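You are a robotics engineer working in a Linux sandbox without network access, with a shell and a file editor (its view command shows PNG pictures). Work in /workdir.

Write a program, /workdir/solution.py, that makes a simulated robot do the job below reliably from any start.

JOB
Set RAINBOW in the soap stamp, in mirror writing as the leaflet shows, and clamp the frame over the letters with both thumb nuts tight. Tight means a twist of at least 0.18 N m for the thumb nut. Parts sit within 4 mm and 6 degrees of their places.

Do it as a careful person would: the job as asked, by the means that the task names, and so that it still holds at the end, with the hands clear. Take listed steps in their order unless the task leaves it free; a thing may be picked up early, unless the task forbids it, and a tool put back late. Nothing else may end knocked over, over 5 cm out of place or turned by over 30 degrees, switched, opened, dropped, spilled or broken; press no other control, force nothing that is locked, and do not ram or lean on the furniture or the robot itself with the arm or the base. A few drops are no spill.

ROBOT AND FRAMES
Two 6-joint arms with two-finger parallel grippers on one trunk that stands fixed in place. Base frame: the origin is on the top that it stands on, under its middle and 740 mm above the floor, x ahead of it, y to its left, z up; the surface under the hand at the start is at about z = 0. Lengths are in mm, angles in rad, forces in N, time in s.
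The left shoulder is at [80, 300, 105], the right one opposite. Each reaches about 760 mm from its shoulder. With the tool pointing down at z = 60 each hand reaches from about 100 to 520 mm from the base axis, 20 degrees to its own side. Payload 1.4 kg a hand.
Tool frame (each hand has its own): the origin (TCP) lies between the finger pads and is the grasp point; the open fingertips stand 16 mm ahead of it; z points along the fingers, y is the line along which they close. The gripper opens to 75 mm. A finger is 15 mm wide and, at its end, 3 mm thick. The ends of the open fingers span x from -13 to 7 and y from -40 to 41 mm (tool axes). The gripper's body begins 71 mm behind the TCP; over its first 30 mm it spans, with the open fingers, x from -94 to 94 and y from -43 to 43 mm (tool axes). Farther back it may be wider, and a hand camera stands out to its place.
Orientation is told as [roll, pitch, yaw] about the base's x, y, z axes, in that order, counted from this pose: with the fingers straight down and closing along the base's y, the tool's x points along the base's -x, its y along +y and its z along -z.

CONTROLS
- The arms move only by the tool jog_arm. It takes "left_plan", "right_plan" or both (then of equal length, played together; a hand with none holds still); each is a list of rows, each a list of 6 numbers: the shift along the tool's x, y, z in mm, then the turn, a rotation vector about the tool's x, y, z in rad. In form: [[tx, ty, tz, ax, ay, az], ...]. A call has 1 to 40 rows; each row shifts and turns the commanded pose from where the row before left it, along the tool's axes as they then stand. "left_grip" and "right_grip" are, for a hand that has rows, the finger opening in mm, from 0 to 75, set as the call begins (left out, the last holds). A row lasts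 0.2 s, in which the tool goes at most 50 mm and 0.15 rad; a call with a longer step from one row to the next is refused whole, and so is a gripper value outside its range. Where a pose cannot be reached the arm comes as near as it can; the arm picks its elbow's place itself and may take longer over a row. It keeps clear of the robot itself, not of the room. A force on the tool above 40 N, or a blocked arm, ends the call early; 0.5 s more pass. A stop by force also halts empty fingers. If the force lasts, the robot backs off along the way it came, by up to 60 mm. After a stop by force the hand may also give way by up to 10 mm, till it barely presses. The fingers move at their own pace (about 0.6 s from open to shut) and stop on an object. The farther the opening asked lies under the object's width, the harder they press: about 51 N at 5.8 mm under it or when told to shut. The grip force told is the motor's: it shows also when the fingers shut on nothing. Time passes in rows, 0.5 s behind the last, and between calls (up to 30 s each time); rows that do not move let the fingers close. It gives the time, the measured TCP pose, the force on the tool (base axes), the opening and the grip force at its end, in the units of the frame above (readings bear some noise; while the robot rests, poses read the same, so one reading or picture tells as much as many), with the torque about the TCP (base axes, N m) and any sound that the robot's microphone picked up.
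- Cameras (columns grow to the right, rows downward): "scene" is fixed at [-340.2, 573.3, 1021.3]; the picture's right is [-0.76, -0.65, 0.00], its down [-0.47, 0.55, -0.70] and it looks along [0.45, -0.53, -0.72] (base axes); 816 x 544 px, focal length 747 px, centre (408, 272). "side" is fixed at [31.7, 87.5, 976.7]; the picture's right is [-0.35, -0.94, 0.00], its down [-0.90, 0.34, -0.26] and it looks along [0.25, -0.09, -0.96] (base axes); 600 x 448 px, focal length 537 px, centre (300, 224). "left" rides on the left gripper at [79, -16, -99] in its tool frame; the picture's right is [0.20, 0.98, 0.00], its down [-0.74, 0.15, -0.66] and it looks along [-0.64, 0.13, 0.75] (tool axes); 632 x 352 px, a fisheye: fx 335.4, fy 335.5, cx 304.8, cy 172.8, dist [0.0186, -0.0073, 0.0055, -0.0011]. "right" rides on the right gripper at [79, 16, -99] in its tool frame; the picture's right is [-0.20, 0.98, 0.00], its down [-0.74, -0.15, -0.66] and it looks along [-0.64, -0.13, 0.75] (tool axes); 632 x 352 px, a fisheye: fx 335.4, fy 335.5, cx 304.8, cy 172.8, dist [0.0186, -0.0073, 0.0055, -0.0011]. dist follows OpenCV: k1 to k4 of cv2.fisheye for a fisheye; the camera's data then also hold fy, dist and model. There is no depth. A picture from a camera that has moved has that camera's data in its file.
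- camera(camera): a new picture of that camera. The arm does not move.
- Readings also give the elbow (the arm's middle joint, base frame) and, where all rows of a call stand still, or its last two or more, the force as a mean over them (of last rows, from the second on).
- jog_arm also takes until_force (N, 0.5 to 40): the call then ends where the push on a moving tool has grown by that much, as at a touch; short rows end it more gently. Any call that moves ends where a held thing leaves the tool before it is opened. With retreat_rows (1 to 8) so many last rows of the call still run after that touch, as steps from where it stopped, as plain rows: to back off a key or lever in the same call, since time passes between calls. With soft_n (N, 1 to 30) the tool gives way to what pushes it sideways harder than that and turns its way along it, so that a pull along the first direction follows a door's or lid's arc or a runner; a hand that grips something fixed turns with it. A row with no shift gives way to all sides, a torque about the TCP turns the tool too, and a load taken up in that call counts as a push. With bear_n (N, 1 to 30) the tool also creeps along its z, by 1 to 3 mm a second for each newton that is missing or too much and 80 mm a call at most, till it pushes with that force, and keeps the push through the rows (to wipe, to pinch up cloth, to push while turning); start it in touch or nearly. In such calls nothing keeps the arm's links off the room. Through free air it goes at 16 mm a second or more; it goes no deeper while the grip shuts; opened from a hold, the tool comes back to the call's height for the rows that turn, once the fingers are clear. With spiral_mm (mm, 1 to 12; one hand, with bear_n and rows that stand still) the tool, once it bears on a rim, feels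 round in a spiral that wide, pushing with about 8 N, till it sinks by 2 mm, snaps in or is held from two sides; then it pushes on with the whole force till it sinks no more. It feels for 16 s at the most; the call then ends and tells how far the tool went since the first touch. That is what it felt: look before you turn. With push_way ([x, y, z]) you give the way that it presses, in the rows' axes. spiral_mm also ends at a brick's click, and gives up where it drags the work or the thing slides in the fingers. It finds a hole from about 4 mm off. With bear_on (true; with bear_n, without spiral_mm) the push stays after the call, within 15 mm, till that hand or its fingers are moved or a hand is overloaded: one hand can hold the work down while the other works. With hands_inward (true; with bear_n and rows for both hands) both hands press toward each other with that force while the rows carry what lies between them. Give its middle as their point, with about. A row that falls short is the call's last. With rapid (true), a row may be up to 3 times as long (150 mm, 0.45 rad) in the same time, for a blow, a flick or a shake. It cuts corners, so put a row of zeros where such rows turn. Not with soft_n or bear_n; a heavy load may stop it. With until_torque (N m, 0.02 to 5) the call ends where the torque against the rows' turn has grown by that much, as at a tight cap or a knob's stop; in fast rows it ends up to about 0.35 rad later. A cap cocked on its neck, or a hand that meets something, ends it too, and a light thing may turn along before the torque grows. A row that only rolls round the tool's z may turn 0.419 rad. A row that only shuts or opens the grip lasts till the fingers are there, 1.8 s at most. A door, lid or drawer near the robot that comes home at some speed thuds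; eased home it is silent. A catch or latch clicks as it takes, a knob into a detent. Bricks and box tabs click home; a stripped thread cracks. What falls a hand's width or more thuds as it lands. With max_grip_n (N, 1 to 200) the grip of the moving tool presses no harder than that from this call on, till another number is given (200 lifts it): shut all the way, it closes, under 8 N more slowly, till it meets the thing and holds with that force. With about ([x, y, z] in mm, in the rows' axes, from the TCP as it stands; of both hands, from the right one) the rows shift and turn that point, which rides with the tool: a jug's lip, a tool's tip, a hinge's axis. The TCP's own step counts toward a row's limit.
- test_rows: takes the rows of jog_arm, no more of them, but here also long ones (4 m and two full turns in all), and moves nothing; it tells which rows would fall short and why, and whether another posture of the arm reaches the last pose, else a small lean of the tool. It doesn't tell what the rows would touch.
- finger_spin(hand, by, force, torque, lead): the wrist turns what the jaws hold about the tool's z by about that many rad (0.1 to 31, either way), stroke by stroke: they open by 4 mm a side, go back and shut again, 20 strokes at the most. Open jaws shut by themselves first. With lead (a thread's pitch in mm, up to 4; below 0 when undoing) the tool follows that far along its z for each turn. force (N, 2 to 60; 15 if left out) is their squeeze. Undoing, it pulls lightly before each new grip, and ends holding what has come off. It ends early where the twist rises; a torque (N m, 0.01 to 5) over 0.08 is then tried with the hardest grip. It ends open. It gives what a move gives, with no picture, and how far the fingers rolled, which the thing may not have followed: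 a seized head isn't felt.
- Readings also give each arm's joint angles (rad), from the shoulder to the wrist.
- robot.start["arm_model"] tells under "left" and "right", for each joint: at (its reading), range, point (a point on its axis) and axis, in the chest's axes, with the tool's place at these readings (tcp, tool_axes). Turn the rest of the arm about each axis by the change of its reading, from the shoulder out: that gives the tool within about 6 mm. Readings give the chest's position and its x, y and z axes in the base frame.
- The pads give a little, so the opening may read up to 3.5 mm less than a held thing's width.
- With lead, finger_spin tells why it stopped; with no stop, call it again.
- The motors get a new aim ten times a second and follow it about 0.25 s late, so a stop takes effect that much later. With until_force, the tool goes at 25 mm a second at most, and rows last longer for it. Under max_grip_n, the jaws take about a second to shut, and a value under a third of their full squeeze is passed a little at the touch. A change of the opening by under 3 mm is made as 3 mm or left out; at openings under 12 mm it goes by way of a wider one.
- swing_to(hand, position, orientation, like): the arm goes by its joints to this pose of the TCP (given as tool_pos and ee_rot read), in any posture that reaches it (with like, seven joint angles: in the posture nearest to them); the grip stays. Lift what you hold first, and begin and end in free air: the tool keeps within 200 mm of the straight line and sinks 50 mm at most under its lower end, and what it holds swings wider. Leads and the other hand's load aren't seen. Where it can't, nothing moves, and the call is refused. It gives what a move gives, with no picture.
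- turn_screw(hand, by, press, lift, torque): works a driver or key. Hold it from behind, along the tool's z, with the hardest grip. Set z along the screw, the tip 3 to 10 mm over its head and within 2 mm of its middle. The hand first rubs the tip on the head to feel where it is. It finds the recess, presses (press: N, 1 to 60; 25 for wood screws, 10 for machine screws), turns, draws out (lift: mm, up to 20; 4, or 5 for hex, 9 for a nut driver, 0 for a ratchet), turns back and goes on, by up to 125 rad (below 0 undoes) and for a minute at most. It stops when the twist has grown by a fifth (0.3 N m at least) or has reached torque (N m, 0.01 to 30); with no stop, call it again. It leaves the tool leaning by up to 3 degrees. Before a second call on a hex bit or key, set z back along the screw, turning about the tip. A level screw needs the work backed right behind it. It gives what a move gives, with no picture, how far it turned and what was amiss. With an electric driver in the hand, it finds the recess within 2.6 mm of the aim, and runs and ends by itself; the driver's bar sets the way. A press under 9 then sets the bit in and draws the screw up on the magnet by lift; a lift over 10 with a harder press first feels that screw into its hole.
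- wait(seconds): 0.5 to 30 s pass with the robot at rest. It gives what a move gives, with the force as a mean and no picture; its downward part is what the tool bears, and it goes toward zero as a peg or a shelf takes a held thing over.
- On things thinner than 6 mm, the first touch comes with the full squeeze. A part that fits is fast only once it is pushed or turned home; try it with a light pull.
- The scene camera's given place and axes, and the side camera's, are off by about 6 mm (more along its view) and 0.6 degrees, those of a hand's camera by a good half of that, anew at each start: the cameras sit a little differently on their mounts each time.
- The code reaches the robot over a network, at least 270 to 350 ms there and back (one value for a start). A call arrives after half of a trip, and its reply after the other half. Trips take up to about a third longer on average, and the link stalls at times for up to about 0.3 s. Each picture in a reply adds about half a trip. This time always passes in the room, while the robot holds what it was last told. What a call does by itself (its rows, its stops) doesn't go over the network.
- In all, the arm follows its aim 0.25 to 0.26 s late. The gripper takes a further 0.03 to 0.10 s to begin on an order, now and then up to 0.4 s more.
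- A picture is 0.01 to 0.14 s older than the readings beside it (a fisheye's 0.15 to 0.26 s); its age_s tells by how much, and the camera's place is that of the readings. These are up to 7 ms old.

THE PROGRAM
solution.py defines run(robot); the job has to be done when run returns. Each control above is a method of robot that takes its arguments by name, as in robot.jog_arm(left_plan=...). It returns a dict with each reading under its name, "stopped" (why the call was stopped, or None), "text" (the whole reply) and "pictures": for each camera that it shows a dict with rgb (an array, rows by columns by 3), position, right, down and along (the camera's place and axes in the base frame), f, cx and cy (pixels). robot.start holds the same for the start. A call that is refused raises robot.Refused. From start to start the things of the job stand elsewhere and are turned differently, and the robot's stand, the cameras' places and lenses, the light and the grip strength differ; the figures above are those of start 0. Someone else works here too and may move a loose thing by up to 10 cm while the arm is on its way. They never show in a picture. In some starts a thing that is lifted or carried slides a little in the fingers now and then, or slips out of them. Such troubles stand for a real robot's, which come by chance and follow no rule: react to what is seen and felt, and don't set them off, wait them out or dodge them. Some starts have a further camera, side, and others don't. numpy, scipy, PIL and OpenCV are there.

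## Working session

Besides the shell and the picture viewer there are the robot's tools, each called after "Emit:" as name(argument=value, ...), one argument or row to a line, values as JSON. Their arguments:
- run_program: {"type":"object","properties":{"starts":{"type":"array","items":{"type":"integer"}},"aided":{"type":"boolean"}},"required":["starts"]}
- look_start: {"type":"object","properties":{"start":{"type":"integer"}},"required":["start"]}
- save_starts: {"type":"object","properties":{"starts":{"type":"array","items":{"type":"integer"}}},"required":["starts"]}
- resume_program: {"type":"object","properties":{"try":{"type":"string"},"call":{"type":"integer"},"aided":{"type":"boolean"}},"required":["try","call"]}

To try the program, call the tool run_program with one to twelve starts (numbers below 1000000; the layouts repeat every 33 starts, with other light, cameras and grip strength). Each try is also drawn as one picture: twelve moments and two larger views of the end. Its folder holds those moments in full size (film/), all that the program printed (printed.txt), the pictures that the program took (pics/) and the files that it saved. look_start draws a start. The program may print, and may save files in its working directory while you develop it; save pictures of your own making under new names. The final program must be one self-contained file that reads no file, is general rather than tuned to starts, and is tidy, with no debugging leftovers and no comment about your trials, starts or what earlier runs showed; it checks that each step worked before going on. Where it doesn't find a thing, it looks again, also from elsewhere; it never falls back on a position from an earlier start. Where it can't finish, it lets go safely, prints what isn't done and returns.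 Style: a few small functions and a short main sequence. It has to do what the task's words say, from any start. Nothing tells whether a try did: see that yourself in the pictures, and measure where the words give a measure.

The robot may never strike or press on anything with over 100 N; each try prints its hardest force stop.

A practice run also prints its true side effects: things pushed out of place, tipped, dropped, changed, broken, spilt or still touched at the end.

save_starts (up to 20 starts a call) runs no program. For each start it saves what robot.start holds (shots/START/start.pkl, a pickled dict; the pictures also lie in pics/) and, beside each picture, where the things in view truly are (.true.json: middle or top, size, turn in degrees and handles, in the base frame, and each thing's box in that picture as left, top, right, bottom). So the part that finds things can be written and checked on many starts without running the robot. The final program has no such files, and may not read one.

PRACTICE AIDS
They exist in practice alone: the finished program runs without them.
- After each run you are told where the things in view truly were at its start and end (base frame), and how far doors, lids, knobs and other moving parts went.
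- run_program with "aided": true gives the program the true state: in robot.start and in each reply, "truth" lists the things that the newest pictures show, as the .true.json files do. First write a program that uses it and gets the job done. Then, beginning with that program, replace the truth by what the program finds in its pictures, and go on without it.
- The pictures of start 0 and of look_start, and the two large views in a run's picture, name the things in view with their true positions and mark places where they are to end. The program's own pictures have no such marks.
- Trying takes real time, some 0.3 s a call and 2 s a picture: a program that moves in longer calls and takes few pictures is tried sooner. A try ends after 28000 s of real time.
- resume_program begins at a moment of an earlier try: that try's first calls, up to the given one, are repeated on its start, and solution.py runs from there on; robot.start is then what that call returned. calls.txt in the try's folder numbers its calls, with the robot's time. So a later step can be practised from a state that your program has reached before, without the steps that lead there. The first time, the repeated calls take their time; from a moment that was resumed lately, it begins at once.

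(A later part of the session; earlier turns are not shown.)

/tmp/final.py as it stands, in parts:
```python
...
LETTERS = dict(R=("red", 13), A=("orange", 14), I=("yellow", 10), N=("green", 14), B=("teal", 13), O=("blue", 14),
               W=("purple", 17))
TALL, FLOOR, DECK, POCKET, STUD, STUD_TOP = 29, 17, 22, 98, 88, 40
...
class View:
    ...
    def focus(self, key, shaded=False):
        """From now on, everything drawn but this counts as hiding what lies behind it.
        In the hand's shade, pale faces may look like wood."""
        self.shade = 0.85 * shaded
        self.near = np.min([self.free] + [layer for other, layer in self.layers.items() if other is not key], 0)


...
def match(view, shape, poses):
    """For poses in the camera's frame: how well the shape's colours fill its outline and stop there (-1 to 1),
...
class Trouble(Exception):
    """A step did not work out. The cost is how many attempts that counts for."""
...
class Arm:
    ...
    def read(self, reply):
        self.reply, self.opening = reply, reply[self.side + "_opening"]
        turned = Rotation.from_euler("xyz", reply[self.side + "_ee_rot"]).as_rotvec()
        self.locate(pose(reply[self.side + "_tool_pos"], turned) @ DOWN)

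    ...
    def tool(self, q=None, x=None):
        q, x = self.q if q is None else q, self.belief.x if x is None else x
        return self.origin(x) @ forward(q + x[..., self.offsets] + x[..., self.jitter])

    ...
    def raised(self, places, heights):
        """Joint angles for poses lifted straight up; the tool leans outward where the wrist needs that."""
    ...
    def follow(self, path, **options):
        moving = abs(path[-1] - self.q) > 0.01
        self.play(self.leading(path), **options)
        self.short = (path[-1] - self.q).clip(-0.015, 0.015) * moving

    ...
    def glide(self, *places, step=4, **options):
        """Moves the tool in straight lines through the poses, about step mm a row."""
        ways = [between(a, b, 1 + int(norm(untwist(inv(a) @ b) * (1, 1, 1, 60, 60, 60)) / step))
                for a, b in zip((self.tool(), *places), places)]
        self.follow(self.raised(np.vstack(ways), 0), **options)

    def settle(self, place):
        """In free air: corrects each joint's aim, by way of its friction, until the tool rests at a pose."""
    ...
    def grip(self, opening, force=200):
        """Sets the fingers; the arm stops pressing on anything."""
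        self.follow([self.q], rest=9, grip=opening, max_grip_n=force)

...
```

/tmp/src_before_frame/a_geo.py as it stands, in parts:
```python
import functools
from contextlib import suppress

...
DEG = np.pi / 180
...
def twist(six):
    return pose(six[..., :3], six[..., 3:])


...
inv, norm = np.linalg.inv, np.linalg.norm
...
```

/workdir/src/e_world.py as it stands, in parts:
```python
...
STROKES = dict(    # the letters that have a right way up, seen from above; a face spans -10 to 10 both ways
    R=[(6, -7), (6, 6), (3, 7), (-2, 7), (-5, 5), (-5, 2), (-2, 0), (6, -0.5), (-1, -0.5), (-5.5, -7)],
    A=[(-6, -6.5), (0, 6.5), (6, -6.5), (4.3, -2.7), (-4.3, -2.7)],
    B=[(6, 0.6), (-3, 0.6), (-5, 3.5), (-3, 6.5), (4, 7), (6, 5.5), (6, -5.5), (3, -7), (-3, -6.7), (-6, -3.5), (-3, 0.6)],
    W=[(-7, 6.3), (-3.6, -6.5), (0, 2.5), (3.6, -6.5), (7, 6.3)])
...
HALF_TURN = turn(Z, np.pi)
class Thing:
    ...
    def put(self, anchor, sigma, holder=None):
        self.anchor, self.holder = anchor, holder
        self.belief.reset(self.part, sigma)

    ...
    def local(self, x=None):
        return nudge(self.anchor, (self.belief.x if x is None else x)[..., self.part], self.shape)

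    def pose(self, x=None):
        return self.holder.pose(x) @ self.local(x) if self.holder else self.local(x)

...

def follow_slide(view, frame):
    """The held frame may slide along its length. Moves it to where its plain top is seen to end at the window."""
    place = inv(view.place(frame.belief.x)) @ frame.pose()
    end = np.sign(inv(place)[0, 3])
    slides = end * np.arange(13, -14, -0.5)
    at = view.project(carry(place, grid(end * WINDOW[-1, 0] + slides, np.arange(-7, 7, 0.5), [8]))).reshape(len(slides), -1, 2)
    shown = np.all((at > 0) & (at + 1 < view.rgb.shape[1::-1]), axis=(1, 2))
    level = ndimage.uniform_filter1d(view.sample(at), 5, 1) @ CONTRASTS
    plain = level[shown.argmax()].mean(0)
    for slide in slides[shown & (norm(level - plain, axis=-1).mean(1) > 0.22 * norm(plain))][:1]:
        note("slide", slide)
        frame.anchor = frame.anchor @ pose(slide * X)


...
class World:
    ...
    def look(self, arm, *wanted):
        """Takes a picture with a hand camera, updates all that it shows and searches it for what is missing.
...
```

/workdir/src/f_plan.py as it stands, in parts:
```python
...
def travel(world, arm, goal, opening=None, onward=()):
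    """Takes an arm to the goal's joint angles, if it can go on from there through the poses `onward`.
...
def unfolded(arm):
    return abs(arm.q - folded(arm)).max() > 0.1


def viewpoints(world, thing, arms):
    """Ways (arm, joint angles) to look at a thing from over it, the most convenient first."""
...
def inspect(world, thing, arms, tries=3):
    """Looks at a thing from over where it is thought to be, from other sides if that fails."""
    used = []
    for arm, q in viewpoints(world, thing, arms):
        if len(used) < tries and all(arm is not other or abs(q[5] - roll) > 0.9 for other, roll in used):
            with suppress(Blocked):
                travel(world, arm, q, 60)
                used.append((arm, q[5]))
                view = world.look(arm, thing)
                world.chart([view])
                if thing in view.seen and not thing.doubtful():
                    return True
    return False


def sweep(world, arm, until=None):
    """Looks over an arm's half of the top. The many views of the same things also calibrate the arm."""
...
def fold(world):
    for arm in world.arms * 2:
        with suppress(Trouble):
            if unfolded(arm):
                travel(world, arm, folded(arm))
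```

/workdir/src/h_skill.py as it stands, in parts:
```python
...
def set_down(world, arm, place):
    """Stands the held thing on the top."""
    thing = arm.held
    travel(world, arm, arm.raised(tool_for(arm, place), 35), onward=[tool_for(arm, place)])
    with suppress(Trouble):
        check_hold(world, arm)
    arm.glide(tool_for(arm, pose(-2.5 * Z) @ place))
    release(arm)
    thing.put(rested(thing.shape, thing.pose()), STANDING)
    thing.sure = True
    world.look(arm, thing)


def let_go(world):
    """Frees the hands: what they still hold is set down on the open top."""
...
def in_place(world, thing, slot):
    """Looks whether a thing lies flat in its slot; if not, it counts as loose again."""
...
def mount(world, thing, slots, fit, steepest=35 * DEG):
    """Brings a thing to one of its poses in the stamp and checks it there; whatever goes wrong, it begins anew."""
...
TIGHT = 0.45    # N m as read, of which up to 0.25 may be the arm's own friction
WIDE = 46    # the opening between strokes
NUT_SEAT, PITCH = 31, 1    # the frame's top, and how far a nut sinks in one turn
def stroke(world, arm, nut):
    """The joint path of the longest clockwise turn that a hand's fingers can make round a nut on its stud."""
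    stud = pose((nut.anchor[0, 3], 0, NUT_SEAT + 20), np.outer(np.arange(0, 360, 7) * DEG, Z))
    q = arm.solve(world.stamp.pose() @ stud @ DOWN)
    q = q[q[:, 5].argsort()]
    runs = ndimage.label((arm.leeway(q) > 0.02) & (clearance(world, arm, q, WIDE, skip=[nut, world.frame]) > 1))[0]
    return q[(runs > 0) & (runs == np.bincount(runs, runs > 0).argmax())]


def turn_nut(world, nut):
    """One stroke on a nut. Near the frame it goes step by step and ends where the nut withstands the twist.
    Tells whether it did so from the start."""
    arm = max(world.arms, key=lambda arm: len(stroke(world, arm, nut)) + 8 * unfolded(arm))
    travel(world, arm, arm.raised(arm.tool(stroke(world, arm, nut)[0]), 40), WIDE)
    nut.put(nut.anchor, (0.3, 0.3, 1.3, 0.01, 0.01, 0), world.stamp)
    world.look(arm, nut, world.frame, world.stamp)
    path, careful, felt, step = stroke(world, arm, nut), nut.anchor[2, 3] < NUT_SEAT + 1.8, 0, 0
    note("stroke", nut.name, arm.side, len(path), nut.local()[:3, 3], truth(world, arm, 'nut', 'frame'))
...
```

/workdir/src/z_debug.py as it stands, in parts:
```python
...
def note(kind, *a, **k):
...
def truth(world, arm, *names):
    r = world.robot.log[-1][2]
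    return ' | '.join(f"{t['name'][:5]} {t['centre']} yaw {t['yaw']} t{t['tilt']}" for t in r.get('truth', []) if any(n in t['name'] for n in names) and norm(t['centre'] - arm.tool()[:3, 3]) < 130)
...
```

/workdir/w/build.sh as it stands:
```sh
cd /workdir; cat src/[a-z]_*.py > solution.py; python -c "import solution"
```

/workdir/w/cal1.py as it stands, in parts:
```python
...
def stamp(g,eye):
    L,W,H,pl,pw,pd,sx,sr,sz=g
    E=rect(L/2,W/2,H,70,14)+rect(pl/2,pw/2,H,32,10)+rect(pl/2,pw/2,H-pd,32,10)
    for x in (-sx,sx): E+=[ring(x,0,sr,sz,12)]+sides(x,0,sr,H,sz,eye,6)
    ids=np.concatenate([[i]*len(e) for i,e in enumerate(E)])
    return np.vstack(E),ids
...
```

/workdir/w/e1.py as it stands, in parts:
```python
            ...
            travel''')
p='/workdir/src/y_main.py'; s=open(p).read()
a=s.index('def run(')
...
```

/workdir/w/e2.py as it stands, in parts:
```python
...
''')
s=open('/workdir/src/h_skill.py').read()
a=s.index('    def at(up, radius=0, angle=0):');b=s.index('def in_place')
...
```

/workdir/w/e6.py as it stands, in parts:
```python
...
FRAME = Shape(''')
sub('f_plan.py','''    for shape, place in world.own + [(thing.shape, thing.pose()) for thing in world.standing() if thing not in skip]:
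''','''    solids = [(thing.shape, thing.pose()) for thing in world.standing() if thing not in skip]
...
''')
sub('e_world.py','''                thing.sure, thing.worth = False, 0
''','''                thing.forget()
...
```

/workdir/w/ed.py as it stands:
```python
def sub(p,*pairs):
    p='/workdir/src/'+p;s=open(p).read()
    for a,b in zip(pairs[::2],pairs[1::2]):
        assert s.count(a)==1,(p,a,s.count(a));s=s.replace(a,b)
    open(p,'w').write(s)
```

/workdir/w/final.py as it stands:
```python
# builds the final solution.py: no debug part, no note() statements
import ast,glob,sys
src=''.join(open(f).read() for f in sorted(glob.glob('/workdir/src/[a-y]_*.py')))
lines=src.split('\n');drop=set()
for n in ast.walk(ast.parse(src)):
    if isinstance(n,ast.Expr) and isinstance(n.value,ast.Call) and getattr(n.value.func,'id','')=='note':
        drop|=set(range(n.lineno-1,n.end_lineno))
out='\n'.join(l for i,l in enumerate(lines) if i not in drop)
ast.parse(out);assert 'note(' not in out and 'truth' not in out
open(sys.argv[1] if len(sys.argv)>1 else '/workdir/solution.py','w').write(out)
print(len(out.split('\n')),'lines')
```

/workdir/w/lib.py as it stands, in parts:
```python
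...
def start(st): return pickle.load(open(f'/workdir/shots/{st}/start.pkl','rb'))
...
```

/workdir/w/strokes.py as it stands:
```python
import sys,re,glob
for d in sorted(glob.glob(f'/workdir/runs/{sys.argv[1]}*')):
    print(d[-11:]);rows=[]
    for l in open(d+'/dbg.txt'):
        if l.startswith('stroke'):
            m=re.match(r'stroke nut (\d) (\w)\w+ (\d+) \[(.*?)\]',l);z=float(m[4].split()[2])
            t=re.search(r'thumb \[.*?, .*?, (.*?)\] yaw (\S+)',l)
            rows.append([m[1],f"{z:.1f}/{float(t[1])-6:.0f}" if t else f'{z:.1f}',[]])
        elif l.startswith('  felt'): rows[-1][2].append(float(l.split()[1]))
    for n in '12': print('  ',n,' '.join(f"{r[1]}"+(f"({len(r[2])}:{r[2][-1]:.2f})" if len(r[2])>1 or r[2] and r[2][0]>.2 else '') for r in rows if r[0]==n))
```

View /workdir/runs/050_start93/film.png

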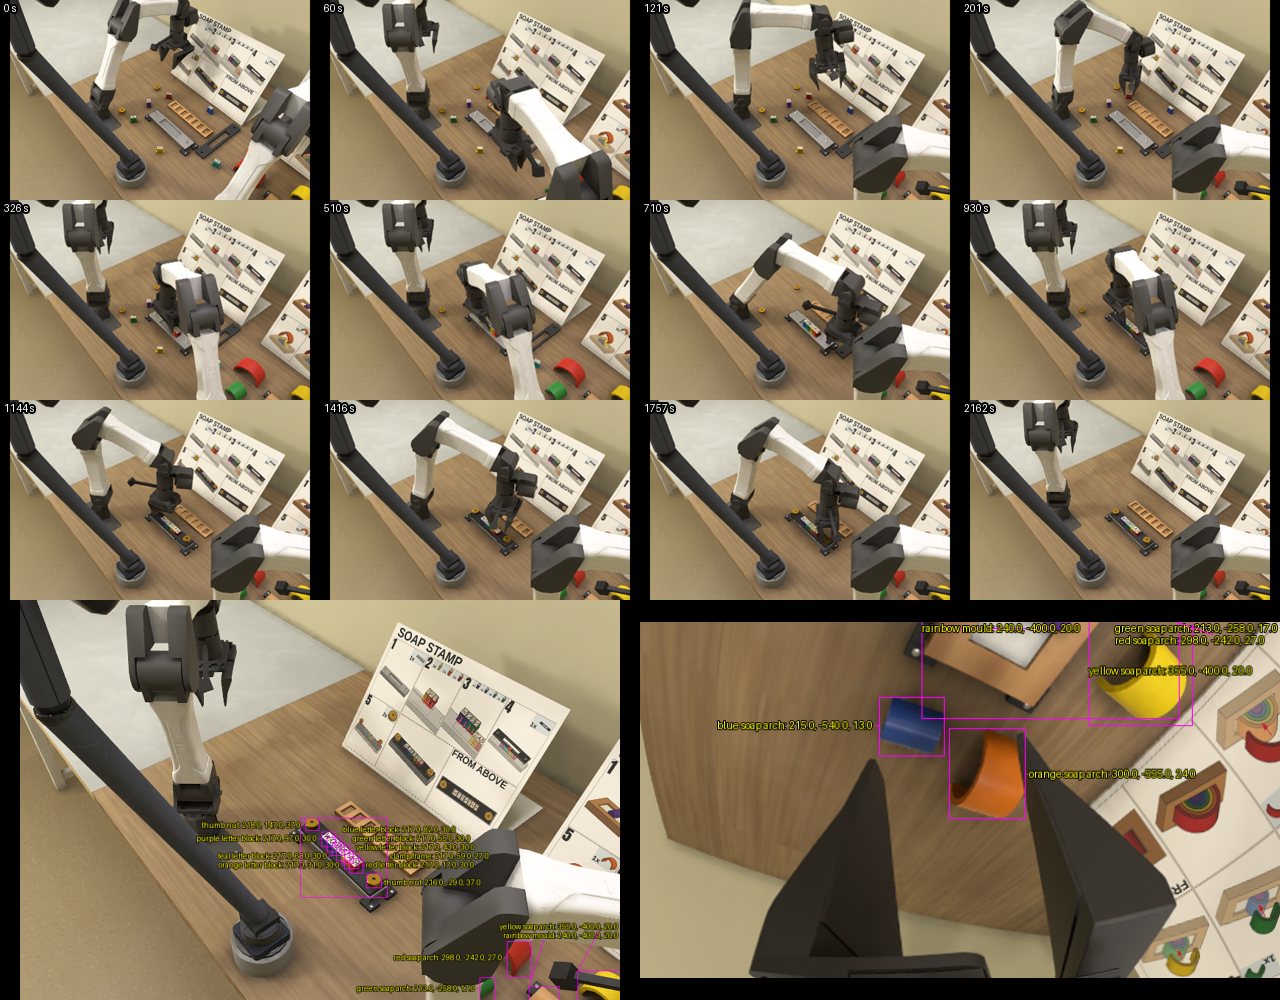

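```bash
cd /workdir/w; python strokes.py 050_ | cut -c1-250
```

```text
050_start66
   1 37.8/37 36.3/36 34.7/35 34.5/35 33.2/34 32.9/33 32.5/33 30.3/32(18:0.05) 29.6/31(18:0.09) 31.2/30(2:0.65) 30.4/30(2:0.71)
   2 36.9/37 36.4/36 35.3/35 34.6/35 33.8/34 33.2/33 32.5/33 32.0/32(17:0.06) 30.9/31(17:0.13) 31.5/31(2:0.46)
050_start69
   1 37.5/37 35.8/36 35.4/35 33.6/35 34.7/34 34.2/33 33.0/33 33.2/32(17:0.06) 30.4/31(17:0.04) 29.9/31(10:0.51) 29.8/30(3:0.67) 29.6/30(3:0.58)
   2 37.2/37 36.4/36 35.5/35 34.5/35 34.6/34 33.4/33 34.1/33 33.2/32(17:0.05) 31.0/32(17:0.09) 33.6/31(6:0.48) 33.1/31(1:0.54)
050_start71
   1 36.6/37 36.2/36 35.7/35 35.4/35 34.6/34 33.8/34 33.5/33 32.9/32 32.4/32(17:0.04) 31.3/31(15:0.46) 30.2/31(1:0.64)
   2 36.3/37 35.6/36 35.2/35 34.8/35 34.1/34 33.5/33 32.9/33 31.7/32(18:0.06) 31.3/31(18:0.09) 30.3/31(2:0.47) 29.9/31(1:0.57)
050_start75
   1 37.5/37 36.7/36 35.9/35 35.4/35 34.4/34 33.9/33 33.2/33 32.5/32(18:0.08) 30.4/31(17:0.08) 31.4/31(7:0.46) 31.8/30(2:0.63) 31.6/30(2:0.60)
   2 34.0/37 36.6/36 36.4/35 35.3/35 34.6/34 34.0/34 33.6/33 33.0/32(17:0.09) 32.5/32(17:0.08) 28.8/31(7:0.48) 32.1/31(2:0.51)
050_start76
   1 37.3/37 36.5/36 35.9/35 35.8/35 35.2/34 34.3/33 33.7/33 32.8/32(17:0.03) 31.9/31(17:0.11) 31.1/31(10:0.50) 31.8/30(2:0.68) 32.0/30(2:0.68)
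   2 37.5/37 36.8/36 36.1/35 33.8/35 34.6/34 34.2/34 33.7/33 33.1/32(17:0.08) 32.2/32(17:0.13) 31.6/31(7:0.52) 31.3/31(2:0.55)
050_start80
   1 37.3/37 36.7/36 36.0/35 35.5/35 34.8/34 34.0/33 33.6/33 32.8/32(17:0.08) 32.2/31(17:0.09) 32.0/31(10:0.53) 31.3/30(2:0.69)
   2 37.8/37 37.2/36 36.6/35 36.0/35 35.3/34 34.7/33 34.0/33 33.6/32(17:0.08) 32.9/32(17:0.19) 32.3/31(5:0.47) 32.2/31(3:0.54)
050_start82
   1 38.0/37 36.7/36 36.0/35 35.5/35 34.9/34 32.9/33 32.2/33 31.4/32(17:0.10) 30.9/32(17:0.06) 30.6/31(7:0.53) 30.4/31(2:0.55)
   2 37.5/37 36.4/36 35.7/35 33.9/35 34.8/34 33.0/33 31.6/33 31.0/32(18:0.07) 30.7/31(18:0.23) 30.5/31(3:0.65) 30.2/31(3:0.59)
050_start84
   1 37.3/37 36.7/36 36.0/35 35.4/35 34.7/34 34.1/33 33.5/33 32.8/32(17:0.02) 32.4/31(17:0.04) 31.5/31(12:0.61) 31.1/30(2:0.78) 30.3/30(2:0.75)
   2 37.7/37 37.1/36 36.4/35 35.5/35 35.0/34 34.3/34 33.7/33 33.1/32(17:0.07) 32.2/32(17:0.09) 28.6/31(6:0.49) 32.0/31(2:0.49)
050_start86
   1 36.6/37 35.8/36 33.6/35 32.6/35 33.1/34 33.9/33 33.3/33 30.5/32(18:0.08) 29.7/31(18:0.07) 28.9/30(1:0.48) 29.3/30(1:0.68) 29.2/31(1:0.66)
   2 36.3/37 35.8/36 35.3/35 35.4/35 34.6/34 33.8/33 33.4/33 30.1/32(17:0.12) 29.4/31(17:0.20) 32.4/31(6:0.48) 32.3/31(2:0.50)
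050_start90
   1 37.1/37 36.4/36 35.9/35 35.2/35 34.5/34 33.8/33 33.2/33 32.7/32(17:0.07) 32.4/31(17:0.08) 31.8/31(12:0.54) 31.1/30(2:0.67) 31.1/30(2:0.72)
   2 37.7/37 37.1/36 36.4/35 35.9/35 35.3/34 34.7/34 33.9/33 33.4/32(17:0.10) 32.2/32(17:0.10) 32.1/31(7:0.49) 31.9/31(4:0.54)
050_start93
   1 36.8/37 38.2/36 37.1/35 36.4/35 35.9/34 35.2/33 34.5/33 33.8/32(17:0.07) 32.1/32(17:0.13) 31.0/31(11:0.47) 30.8/31(1:0.63)
   2 37.1/37 36.5/36 36.1/35 35.7/35 34.9/34 35.0/33 34.2/33 33.9/32(18:0.09) 33.2/31(18:0.10) 32.7/31(4:0.52) 32.6/31(2:0.54)
050_start94
   1 37.0/37 36.2/36 35.6/35 34.7/35 34.0/34 33.3/33 32.6/33 31.8/32(17:0.08) 30.6/32(17:0.06) 29.5/31(7:0.49) 29.7/31(2:0.51)
   2 38.3/37 37.6/36 36.9/35 36.3/35 35.9/34 35.0/33 34.3/33 32.7/32(18:0.07) 32.6/31(18:0.23) 31.8/31(1:0.53) 30.5/31(1:0.67)
```

```bash
cd /workdir/runs; for s in 75 76 84 66 93; do echo "=== $s"; grep -B5 -A3 -E '^trouble (the .* arm was stopped|the fingers missed)' 050_start$s/dbg.txt | cut -c1-330; done
```

```text
=== 75
after nut 1 True [-0.35 -0.28  0.16 -0.04  0.02 -0.  ]
==== mount nut 2 at call 341
plan nut 2 left 8 direct cost=2.4 skew=0 direct=2.4 least=1.6 tool=[[0.0, 0.0, -1.0], [-0.0, 0.0, 18.0]]
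#68 c347 look l [61. 81. 70.] ['nut 2']: stamp!! .02m.13/.15/.84/5 nut 2 .88m.78/1/.77/1
   c348 jog_arm: None | 
trouble the left arm was stopped: out of reach
plan nut 2 right 26 direct cost=2.5 skew=0 direct=2.5 least=1.6 tool=[[0.0, 0.0, -1.0], [-0.0, -0.0, 18.0]]
#69 c357 look r [63. 78. 73.] ['nut 2']: nut 2 .87m.79/1/.65/1
grip nut 2 [ 0.09 -1.29  0.27  0.   -0.   -0.  ] [1.5, 0.2, 7.3]
=== 76
after A True [-0.77  0.44  0.04 -0.    0.06  0.02]
==== mount I at call 120
plan I right 158 direct cost=4.3 skew=0 direct=4.3 least=3.7 tool=[[0.0, 0.0, -1.0], [3.5, 0.0, 31.0]]
#32 c123 look r [ 86. 145.  85.] ['I']: I .86m.79/1/.83/1 W .85m.56/.34/.91/0 nut 2 .82m.76/1/.87/1
   c124 jog_arm: None | 
trouble the right arm was stopped: out of reach
plan I right 826 direct cost=5.5 skew=0 direct=5.5 least=3.7 tool=[[-0.0, 0.0, -1.0], [-3.5, 0.0, 31.0]]
   c127 test_rows: None | 
   c128 test_rows: None | 
--
   c133 test_rows: None | 
trouble the robot is in the way of its right arm
plan I right 159 direct cost=5.8 skew=0 direct=5.8 least=3.7 tool=[[0.0, 0.0, -1.0], [3.5, 0.0, 34.5]]
#33 c136 look r [ 86. 145.  86.] ['I']: I .86m.77/1/.82/0 nut 2 .79m.73/1/.87/2
   c137 jog_arm: None | 
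trouble the right arm was stopped: out of reach
plan I right 170 direct cost=7.0 skew=0 direct=7.0 least=3.7 tool=[[-0.3, 0.0, -1.0], [7.9, 0.0, 29.2]]
#34 c142 look r [108. 143.  82.] ['I']: I .76m.71/1/.73/0 nut 2 .83m.79/1/.95/4
grip I [-0.25  0.13 -1.22  0.   -0.    0.  ] [2.0, 6.3, 0.2]
=== 84
   c271 test_rows: None | 
   c272 test_rows: None | 
   c273 test_rows: None | 
#55 c278 look l [  93. -153.   79.] ['W']: stamp .55m.44/.33/.81/3 frame .90m.82/.96/.97/1 rack .35m.42/.34/.98/0 W .85m.78/1/.89/2 [+2.16]
   c280 jog_arm: None | 
trouble the left arm was stopped: out of reach
plan W left 144 [110. 120.   0.] cost=8.0 skew=0 direct=19.0 least=2.1 tool=[[0.0, 0.0, -1.0], [1.5, 0.0, 34.5]]
#56 c285 look l [ 100. -175.   89.] ['W']: stamp .35m.35/.38/.73/2 frame .98m.59/.25/.96/0 W .84m.79/1/.79/1 [+2.84]
grip W [ 0.17  0.22 -2.41 -0.    0.   -0.  ] [0.7, 1.0, -2.1]
=== 66
row W [0.8] [0.61]
==== mount frame at call 233
plan frame right 2 direct cost=4.6 skew=0 direct=4.6 least=4.2 tool=[[0.0, 0.0, -1.0], [-0.0, 0.0, 18.0]]
#53 c236 look r [ 289. -331.   72.] ['frame']: frame .94m.73/.71/.90/1 rack .61m.62/.65/.98/2
grip frame [ 1.4  -1.29 -7.09 -0.    0.   -0.  ] [2.5, -1.8, 16.3]
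trouble the fingers missed frame
#54 c248 look r [ 289. -329.  115.] ['frame']: rack .64m.72/.90/.97/1 ?frame[233,-283].60 ?frame[243,-283].49
#55 c251 look r [ 289. -327.  115.] ['frame']: stamp .78m.63/.48/.92/3 nut 1 .78m.75/1/.95/2 ?frame[233,-283].73 frame .79m.72/.83/.98/0
plan frame right 10 [155. 135.   0.] cost=13.2 skew=0 direct=inf least=4.2 tool=[[0.0, 0.0, -1.0], [40.0, 0.0, 18.0]]
=== 93
#66 c358 look l [254. 242.  72.] ['nut 1']: rack .60m.43/.18/.91/6 nut 1 .96m.86/1/1/0
plan nut 1 left 296 direct cost=1.8 skew=0 direct=1.8 least=1.6 tool=[[0.0, -0.0, -1.0], [-0.0, 0.0, 18.0]]
#67 c361 look l [248. 237.  74.] ['nut 1']: rack .49m.66/.89/.98/5 nut 1 .88m.78/1/.72/0
grip nut 1 [ 0.24 -0.12  0.79  0.   -0.    0.01] [-1.4, 0.5, 8.6]
   c366 jog_arm: stopped in row 7 (left hand): the held thing left the tool; the commanded pose is now the measured one | stopped in row 7 (left hand): the held thing left the tool; the commanded pose is now the measured one
trouble the left arm was stopped: stopped in row 7 (left hand): the held thing left the tool; the commanded pose is now the measured one
#68 c373 look l [249. 239. 116.] ['nut 1']: nut 2 .73m.62/.64/.86/0 ?nut 1[251,237].82 nut 1 .91m.81/1/.72/1
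plan nut 1 left 44 direct cost=1.8 skew=0 direct=1.8 least=1.6 tool=[[0.0, 0.0, -1.0], [-0.0, -0.0, 18.0]]
#69 c376 look l [251. 237.  72.] ['nut 1']: rack .48m.63/.91/1/1 nut 1 .86m.77/1/.73/0 nut 2 .68m.53/.45/1/0
```

```bash
cd /workdir/runs; grep -il -E 'crack|thud' 050_*/dbg.txt; grep -h -i -E 'crack|thud|heard|sound' 050_*/dbg.txt | cut -c1-200 | head; for s in 66 84; do grep '^stroke' 050_start$s/dbg.txt | tail -7 | cut -c1-170; done; grep -h '^after' 050_*/dbg.txt | awk '{print $2,$3,$4}' | cut -d'[' -f1 | sort | uniq -c; grep -h '^after frame' 050_*/dbg.txt
```

```text
stroke nut 1 right 37 [88.03  0.36 30.29] clamp [215.0, -141.0, 27.0] yaw 90.0 t0 | thumb [216.0, -229.0, 38.0] yaw 71.0 t0
stroke nut 2 right 35 [-88.29   0.11  32.04] clamp [215.0, -142.0, 27.0] yaw 90.0 t0 | thumb [216.0, -53.0, 38.0] yaw 156.0 t0
stroke nut 1 right 37 [87.94  0.45 29.58] clamp [215.0, -142.0, 27.0] yaw 90.0 t0 | thumb [216.0, -229.0, 37.0] yaw -175.0 t0
stroke nut 2 right 35 [-88.29   0.22  30.85] clamp [216.0, -142.0, 27.0] yaw 91.0 t0 | thumb [216.0, -53.0, 37.0] yaw -82.0 t0
stroke nut 1 right 37 [88.73 -0.71 31.2 ] clamp [217.0, -141.0, 27.0] yaw 90.0 t0 | thumb [216.0, -229.0, 36.0] yaw -64.0 t0
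stroke nut 2 right 35 [-88.    -0.    31.46] clamp [218.0, -141.0, 27.0] yaw 90.0 t0 | thumb [218.0, -53.0, 37.0] yaw 45.0 t0
stroke nut 1 right 37 [88.76 -0.62 30.42] clamp [218.0, -141.0, 27.0] yaw 89.0 t0 | thumb [216.0, -228.0, 36.0] yaw -89.0 t0
stroke nut 1 right 35 [87.89  0.03 32.35] clamp [215.0, -41.0, 27.0] yaw 90.0 t0 | thumb [216.0, -129.0, 37.0] yaw 72.0 t0
stroke nut 2 right 34 [-88.11  -0.01  32.25] clamp [215.0, -41.0, 27.0] yaw 90.0 t0 | thumb [216.0, 47.0, 38.0] yaw -178.0 t0
stroke nut 1 right 35 [88.03  0.04 31.53] clamp [216.0, -41.0, 27.0] yaw 90.0 t0 | thumb [216.0, -129.0, 37.0] yaw -168.0 t0
stroke nut 2 right 34 [-87.97   0.36  28.6 ] clamp [218.0, -40.0, 27.0] yaw 90.0 t0 | thumb [218.0, 47.0, 37.0] yaw -48.0 t0
stroke nut 1 right 35 [88.04  0.01 31.12] clamp [218.0, -40.0, 27.0] yaw 89.0 t0 | thumb [216.0, -128.0, 36.0] yaw 42.0 t0
stroke nut 2 right 34 [-88.04  -0.11  31.96] clamp [218.0, -40.0, 27.0] yaw 89.0 t0 | thumb [218.0, 48.0, 37.0] yaw -113.0 t0
stroke nut 1 right 35 [87.99  0.07 30.29] clamp [218.0, -40.0, 27.0] yaw 89.0 t0 | thumb [216.0, -128.0, 36.0] yaw 41.0 t0
     12 A True 
     12 B True 
     12 I True 
     13 N True 
     12 O True 
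     12 R True 
     12 W True 
     12 frame True 
     12 nut 1 True
     12 nut 2 True
after frame True [ 0.88 -0.23 -0.95  0.01  0.01  0.  ]
after frame True [-1.38  0.06 -1.5  -0.02 -0.    0.  ]
after frame True [ 1.22 -0.49 -0.43 -0.02  0.02  0.  ]
after frame True [ 0.86 -0.89 -1.39  0.01  0.01  0.  ]
after frame True [ 0.24 -0.95 -0.14  0.01  0.   -0.  ]
after frame True [ 1.56  0.51 -1.85  0.01 -0.    0.  ]
after frame True [-0.23  0.17 -0.01 -0.02 -0.   -0.  ]
after frame True [-0.59 -0.1  -0.09 -0.01 -0.    0.  ]
after frame True [-0.6   1.06 -1.47 -0.01 -0.    0.  ]
after frame True [-0.36 -0.71 -0.34  0.02 -0.    0.  ]
after frame True [-0.63  0.79 -0.88 -0.01 -0.    0.  ]
after frame True [ 0.65 -0.34 -1.26 -0.02  0.01 -0.  ]
```

```bash
cd /workdir/w; cat > e.py <<'E'
from ed import sub
sub('a_geo.py','import functools\n','''"""Sets RAINBOW in the soap stamp, lays the frame over the letters and tightens both thumb nuts.

Models of the parts are fitted to the hand cameras' pictures. One filter keeps the parts' poses together with the arms'
own errors, so every picture also calibrates the arms. Each part is taken, measured in the fingers, fitted by touch and
looked at in its place; a step that fails begins anew with finding the part. Lengths are in mm, angles in rad.
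"""
import functools
''')
sub('f_plan.py','''        with suppress(Blocked):
            travel(world, arm, q, 14 if''','''        with suppress(Trouble):
            travel(world, arm, q, 14 if''',
'''            with suppress(Blocked):
                travel(world, arm, q, 60)''','''            with suppress(Trouble):
                travel(world, arm, q, 60)''')
s=open('/workdir/src/h_skill.py').read()
i=s.index('def turn_nut')
s=s[:i]+'''def turn_nut(world, arm, nut):
    """One stroke on a nut. Near the frame it goes step by step and ends where the nut withstands the twist.
    Tells whether it did so from the start."""
    travel(world, arm, arm.raised(arm.tool(stroke(world, arm, nut)[0]), 40), WIDE)
    nut.put(nut.anchor, (0.3, 0.3, 1.3, 0.01, 0.01, 0), world.stamp)
    world.look(arm, nut, world.frame, world.stamp)
    path, careful = stroke(world, arm, nut), nut.anchor[2, 3] < NUT_SEAT + 1.8
    note("stroke", nut.name, arm.side, len(path), nut.local()[:3, 3], truth(world, arm, 'nut', 'frame'))
    above = pose((max(nut.anchor[2, 3], nut.local()[2, 3]) - NUT_SEAT + 12) * Z) @ arm.tool(path[0])
    arm.glide(above, step=6)
    arm.settle(above)
    arm.glide(arm.tool(path[0]))
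    arm.grip(0)
    try:
        for step, piece in enumerate(np.array_split(path[1:], len(path) // 2 if careful else 1)):
            if abs(arm.opening - 24.3) > 2:
                raise Trouble(f"the fingers lost {nut.name}")
            arm.follow(piece, rest=3)
            note("  felt", arm.reply[arm.side + "_ft_torque"][2], arm.opening, arm.reply[arm.side + "_contact_force"])
            if arm.reply[arm.side + "_ft_torque"][2] > TIGHT:
                return careful and step < 5
        return False
    finally:
        nut.anchor[2, 3] = max(nut.anchor[2, 3] - PITCH * (arm.q[5] - path[0, 5]) / (2 * np.pi), NUT_SEAT)
        arm.grip(WIDE)
'''
s=s.replace('''    return q[(runs > 0) & (runs == np.bincount(runs, runs > 0).argmax())]''','''    return q[(runs > 0) & (runs == np.bincount(runs, runs > 0).argmax())]''')
open('/workdir/src/h_skill.py','w').write(s)
open('/workdir/src/y_main.py','w').write('''

# ---------------------------------------------------------------- the job

def survey(world):
    for arm in world.arms:
        sweep(world, arm)


def letter_slots(block):
    """A block's poses in the stamp: seen from above, the word runs from right to left."""
    widths = [width for _, width in LETTERS.values()]
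    i = list(LETTERS).index(block.name)
    slot = pose((POCKET / 2 - sum(widths[:i]) - widths[i] / 2, 0, FLOOR))
    return np.array([slot] if block.name in STROKES else [slot, slot @ HALF_TURN])


def absent_letters(world):
    """Looks across the stamp and tells the letters whose colour does not show in their place."""
    along = world.stamp.pose()[:3, 0]
    ways = viewpoints(world, world.stamp, world.arms)
    for arm, q in sorted(ways, key=lambda way: abs(way[0].tool(way[1])[:3, 0] @ along) > 0.35):
        with suppress(Trouble):
            travel(world, arm, q, 60)
            view = world.look(arm, world.stamp)
            return [block for block in world.blocks if absent(view, block)]
    return world.blocks


def set_word(world):
    for block in world.blocks:
        mount(world, block, letter_slots(block), set_letter)
    for block in absent_letters(world):
        if not in_place(world, block, block.anchor):
            mount(world, block, letter_slots(block), set_letter)


def lay_frame(world):
    mount(world, world.frame, pose(23 * Z, [0 * Z, np.pi * Z]), set_frame)


def start_nut(world, nut, x):
    mount(world, nut, pose((x, 0, 37), np.outer(np.arange(0, 360, 20) * DEG, Z)), set_nut, 3 * DEG)


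def start_nuts(world):
    for nut, x in zip(world.nuts, (STUD, -STUD)):
        start_nut(world, nut, x)


def tighten(world):
    """Runs the nuts down by turns, so that the frame stays level, until neither gives."""
    firm, grudge = 0, dict.fromkeys(world.arms, 0)
    for nut in world.nuts * 24:
        arm = max(world.arms, key=lambda arm: len(stroke(world, arm, nut)) + 8 * unfolded(arm) - grudge[arm])
        try:
            firm = firm + 1 if turn_nut(world, arm, nut) else 0
        except Trouble as trouble:
            print(f"Trying again: {trouble}.")
            note("trouble", trouble)
            firm, grudge[arm], stud = 0, grudge[arm] + 5, nut.anchor[0, 3]
            if not in_place(world, nut, nut.anchor):
                start_nut(world, nut, stud)
        if firm == 3:
            return
    raise Trouble("the thumb nuts do not get tight")


STEPS = {"finding the parts": survey, "setting the letters": set_word, "laying the frame over them": lay_frame,
         "starting the nuts": start_nuts, "tightening the nuts": tighten}


def run(robot):
    world, undone = World(robot), list(STEPS)
    try:
        for name, step in STEPS.items():
            step(world)
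            undone.remove(name)
        print("RAINBOW is set and clamped.")
    except Exception as trouble:
        print(f"Not done: {', '.join(undone)} ({trouble}).")
        note("failed", __import__("traceback").format_exc())
        let_go(world)
    fold(world)
''')
sub('e_world.py','def follow_slide(','''def absent(view, thing):
    """Whether the place of a thing is in sight, but does not show its colour."""
    view.focus(thing)
    (fit,), (share,) = match(view, thing.shape, (inv(view.place(thing.belief.x)) @ thing.pose())[None])
    note("row", thing.name, fit, share)
    return share > 0.4 and fit < 0.15


def follow_slide(''')
E
python e.py; sed -n '/tightening the nuts/,$p' ../src/h_skill.py | head -30
```

```text
# ---------------------------------------------------------------- tightening the nuts

TIGHT = 0.45    # N m as read, of which up to 0.25 may be the arm's own friction
WIDE = 46    # the opening between strokes
NUT_SEAT, PITCH = 31, 1    # the frame's top, and how far a nut sinks in one turn


def stroke(world, arm, nut):
    """The joint path of the longest clockwise turn that a hand's fingers can make round a nut on its stud."""
    stud = pose((nut.anchor[0, 3], 0, NUT_SEAT + 20), np.outer(np.arange(0, 360, 7) * DEG, Z))
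    q = arm.solve(world.stamp.pose() @ stud @ DOWN)
    q = q[q[:, 5].argsort()]
    runs = ndimage.label((arm.leeway(q) > 0.02) & (clearance(world, arm, q, WIDE, skip=[nut, world.frame]) > 1))[0]
    return q[(runs > 0) & (runs == np.bincount(runs, runs > 0).argmax())]


def turn_nut(world, arm, nut):
    """One stroke on a nut. Near the frame it goes step by step and ends where the nut withstands the twist.
    Tells whether it did so from the start."""
    travel(world, arm, arm.raised(arm.tool(stroke(world, arm, nut)[0]), 40), WIDE)
    nut.put(nut.anchor, (0.3, 0.3, 1.3, 0.01, 0.01, 0), world.stamp)
    world.look(arm, nut, world.frame, world.stamp)
    path, careful = stroke(world, arm, nut), nut.anchor[2, 3] < NUT_SEAT + 1.8
    note("stroke", nut.name, arm.side, len(path), nut.local()[:3, 3], truth(world, arm, 'nut', 'frame'))
    above = pose((max(nut.anchor[2, 3], nut.local()[2, 3]) - NUT_SEAT + 12) * Z) @ arm.tool(path[0])
    arm.glide(above, step=6)
    arm.settle(above)
    arm.glide(arm.tool(path[0]))
    arm.grip(0)
    try:
```

```bash
cd /workdir/w; cat > e.py <<'E'
from ed import sub
sub('h_skill.py','''    arm.grip(0)
    try:
        for step''','''    try:
        arm.grip(0)
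        for step''')
E
python e.py; sh build.sh; python -c "import sys; sys.path.insert(0,'/workdir'); import solution"; python final.py /tmp/final.py
```

```text
1588 lines
```

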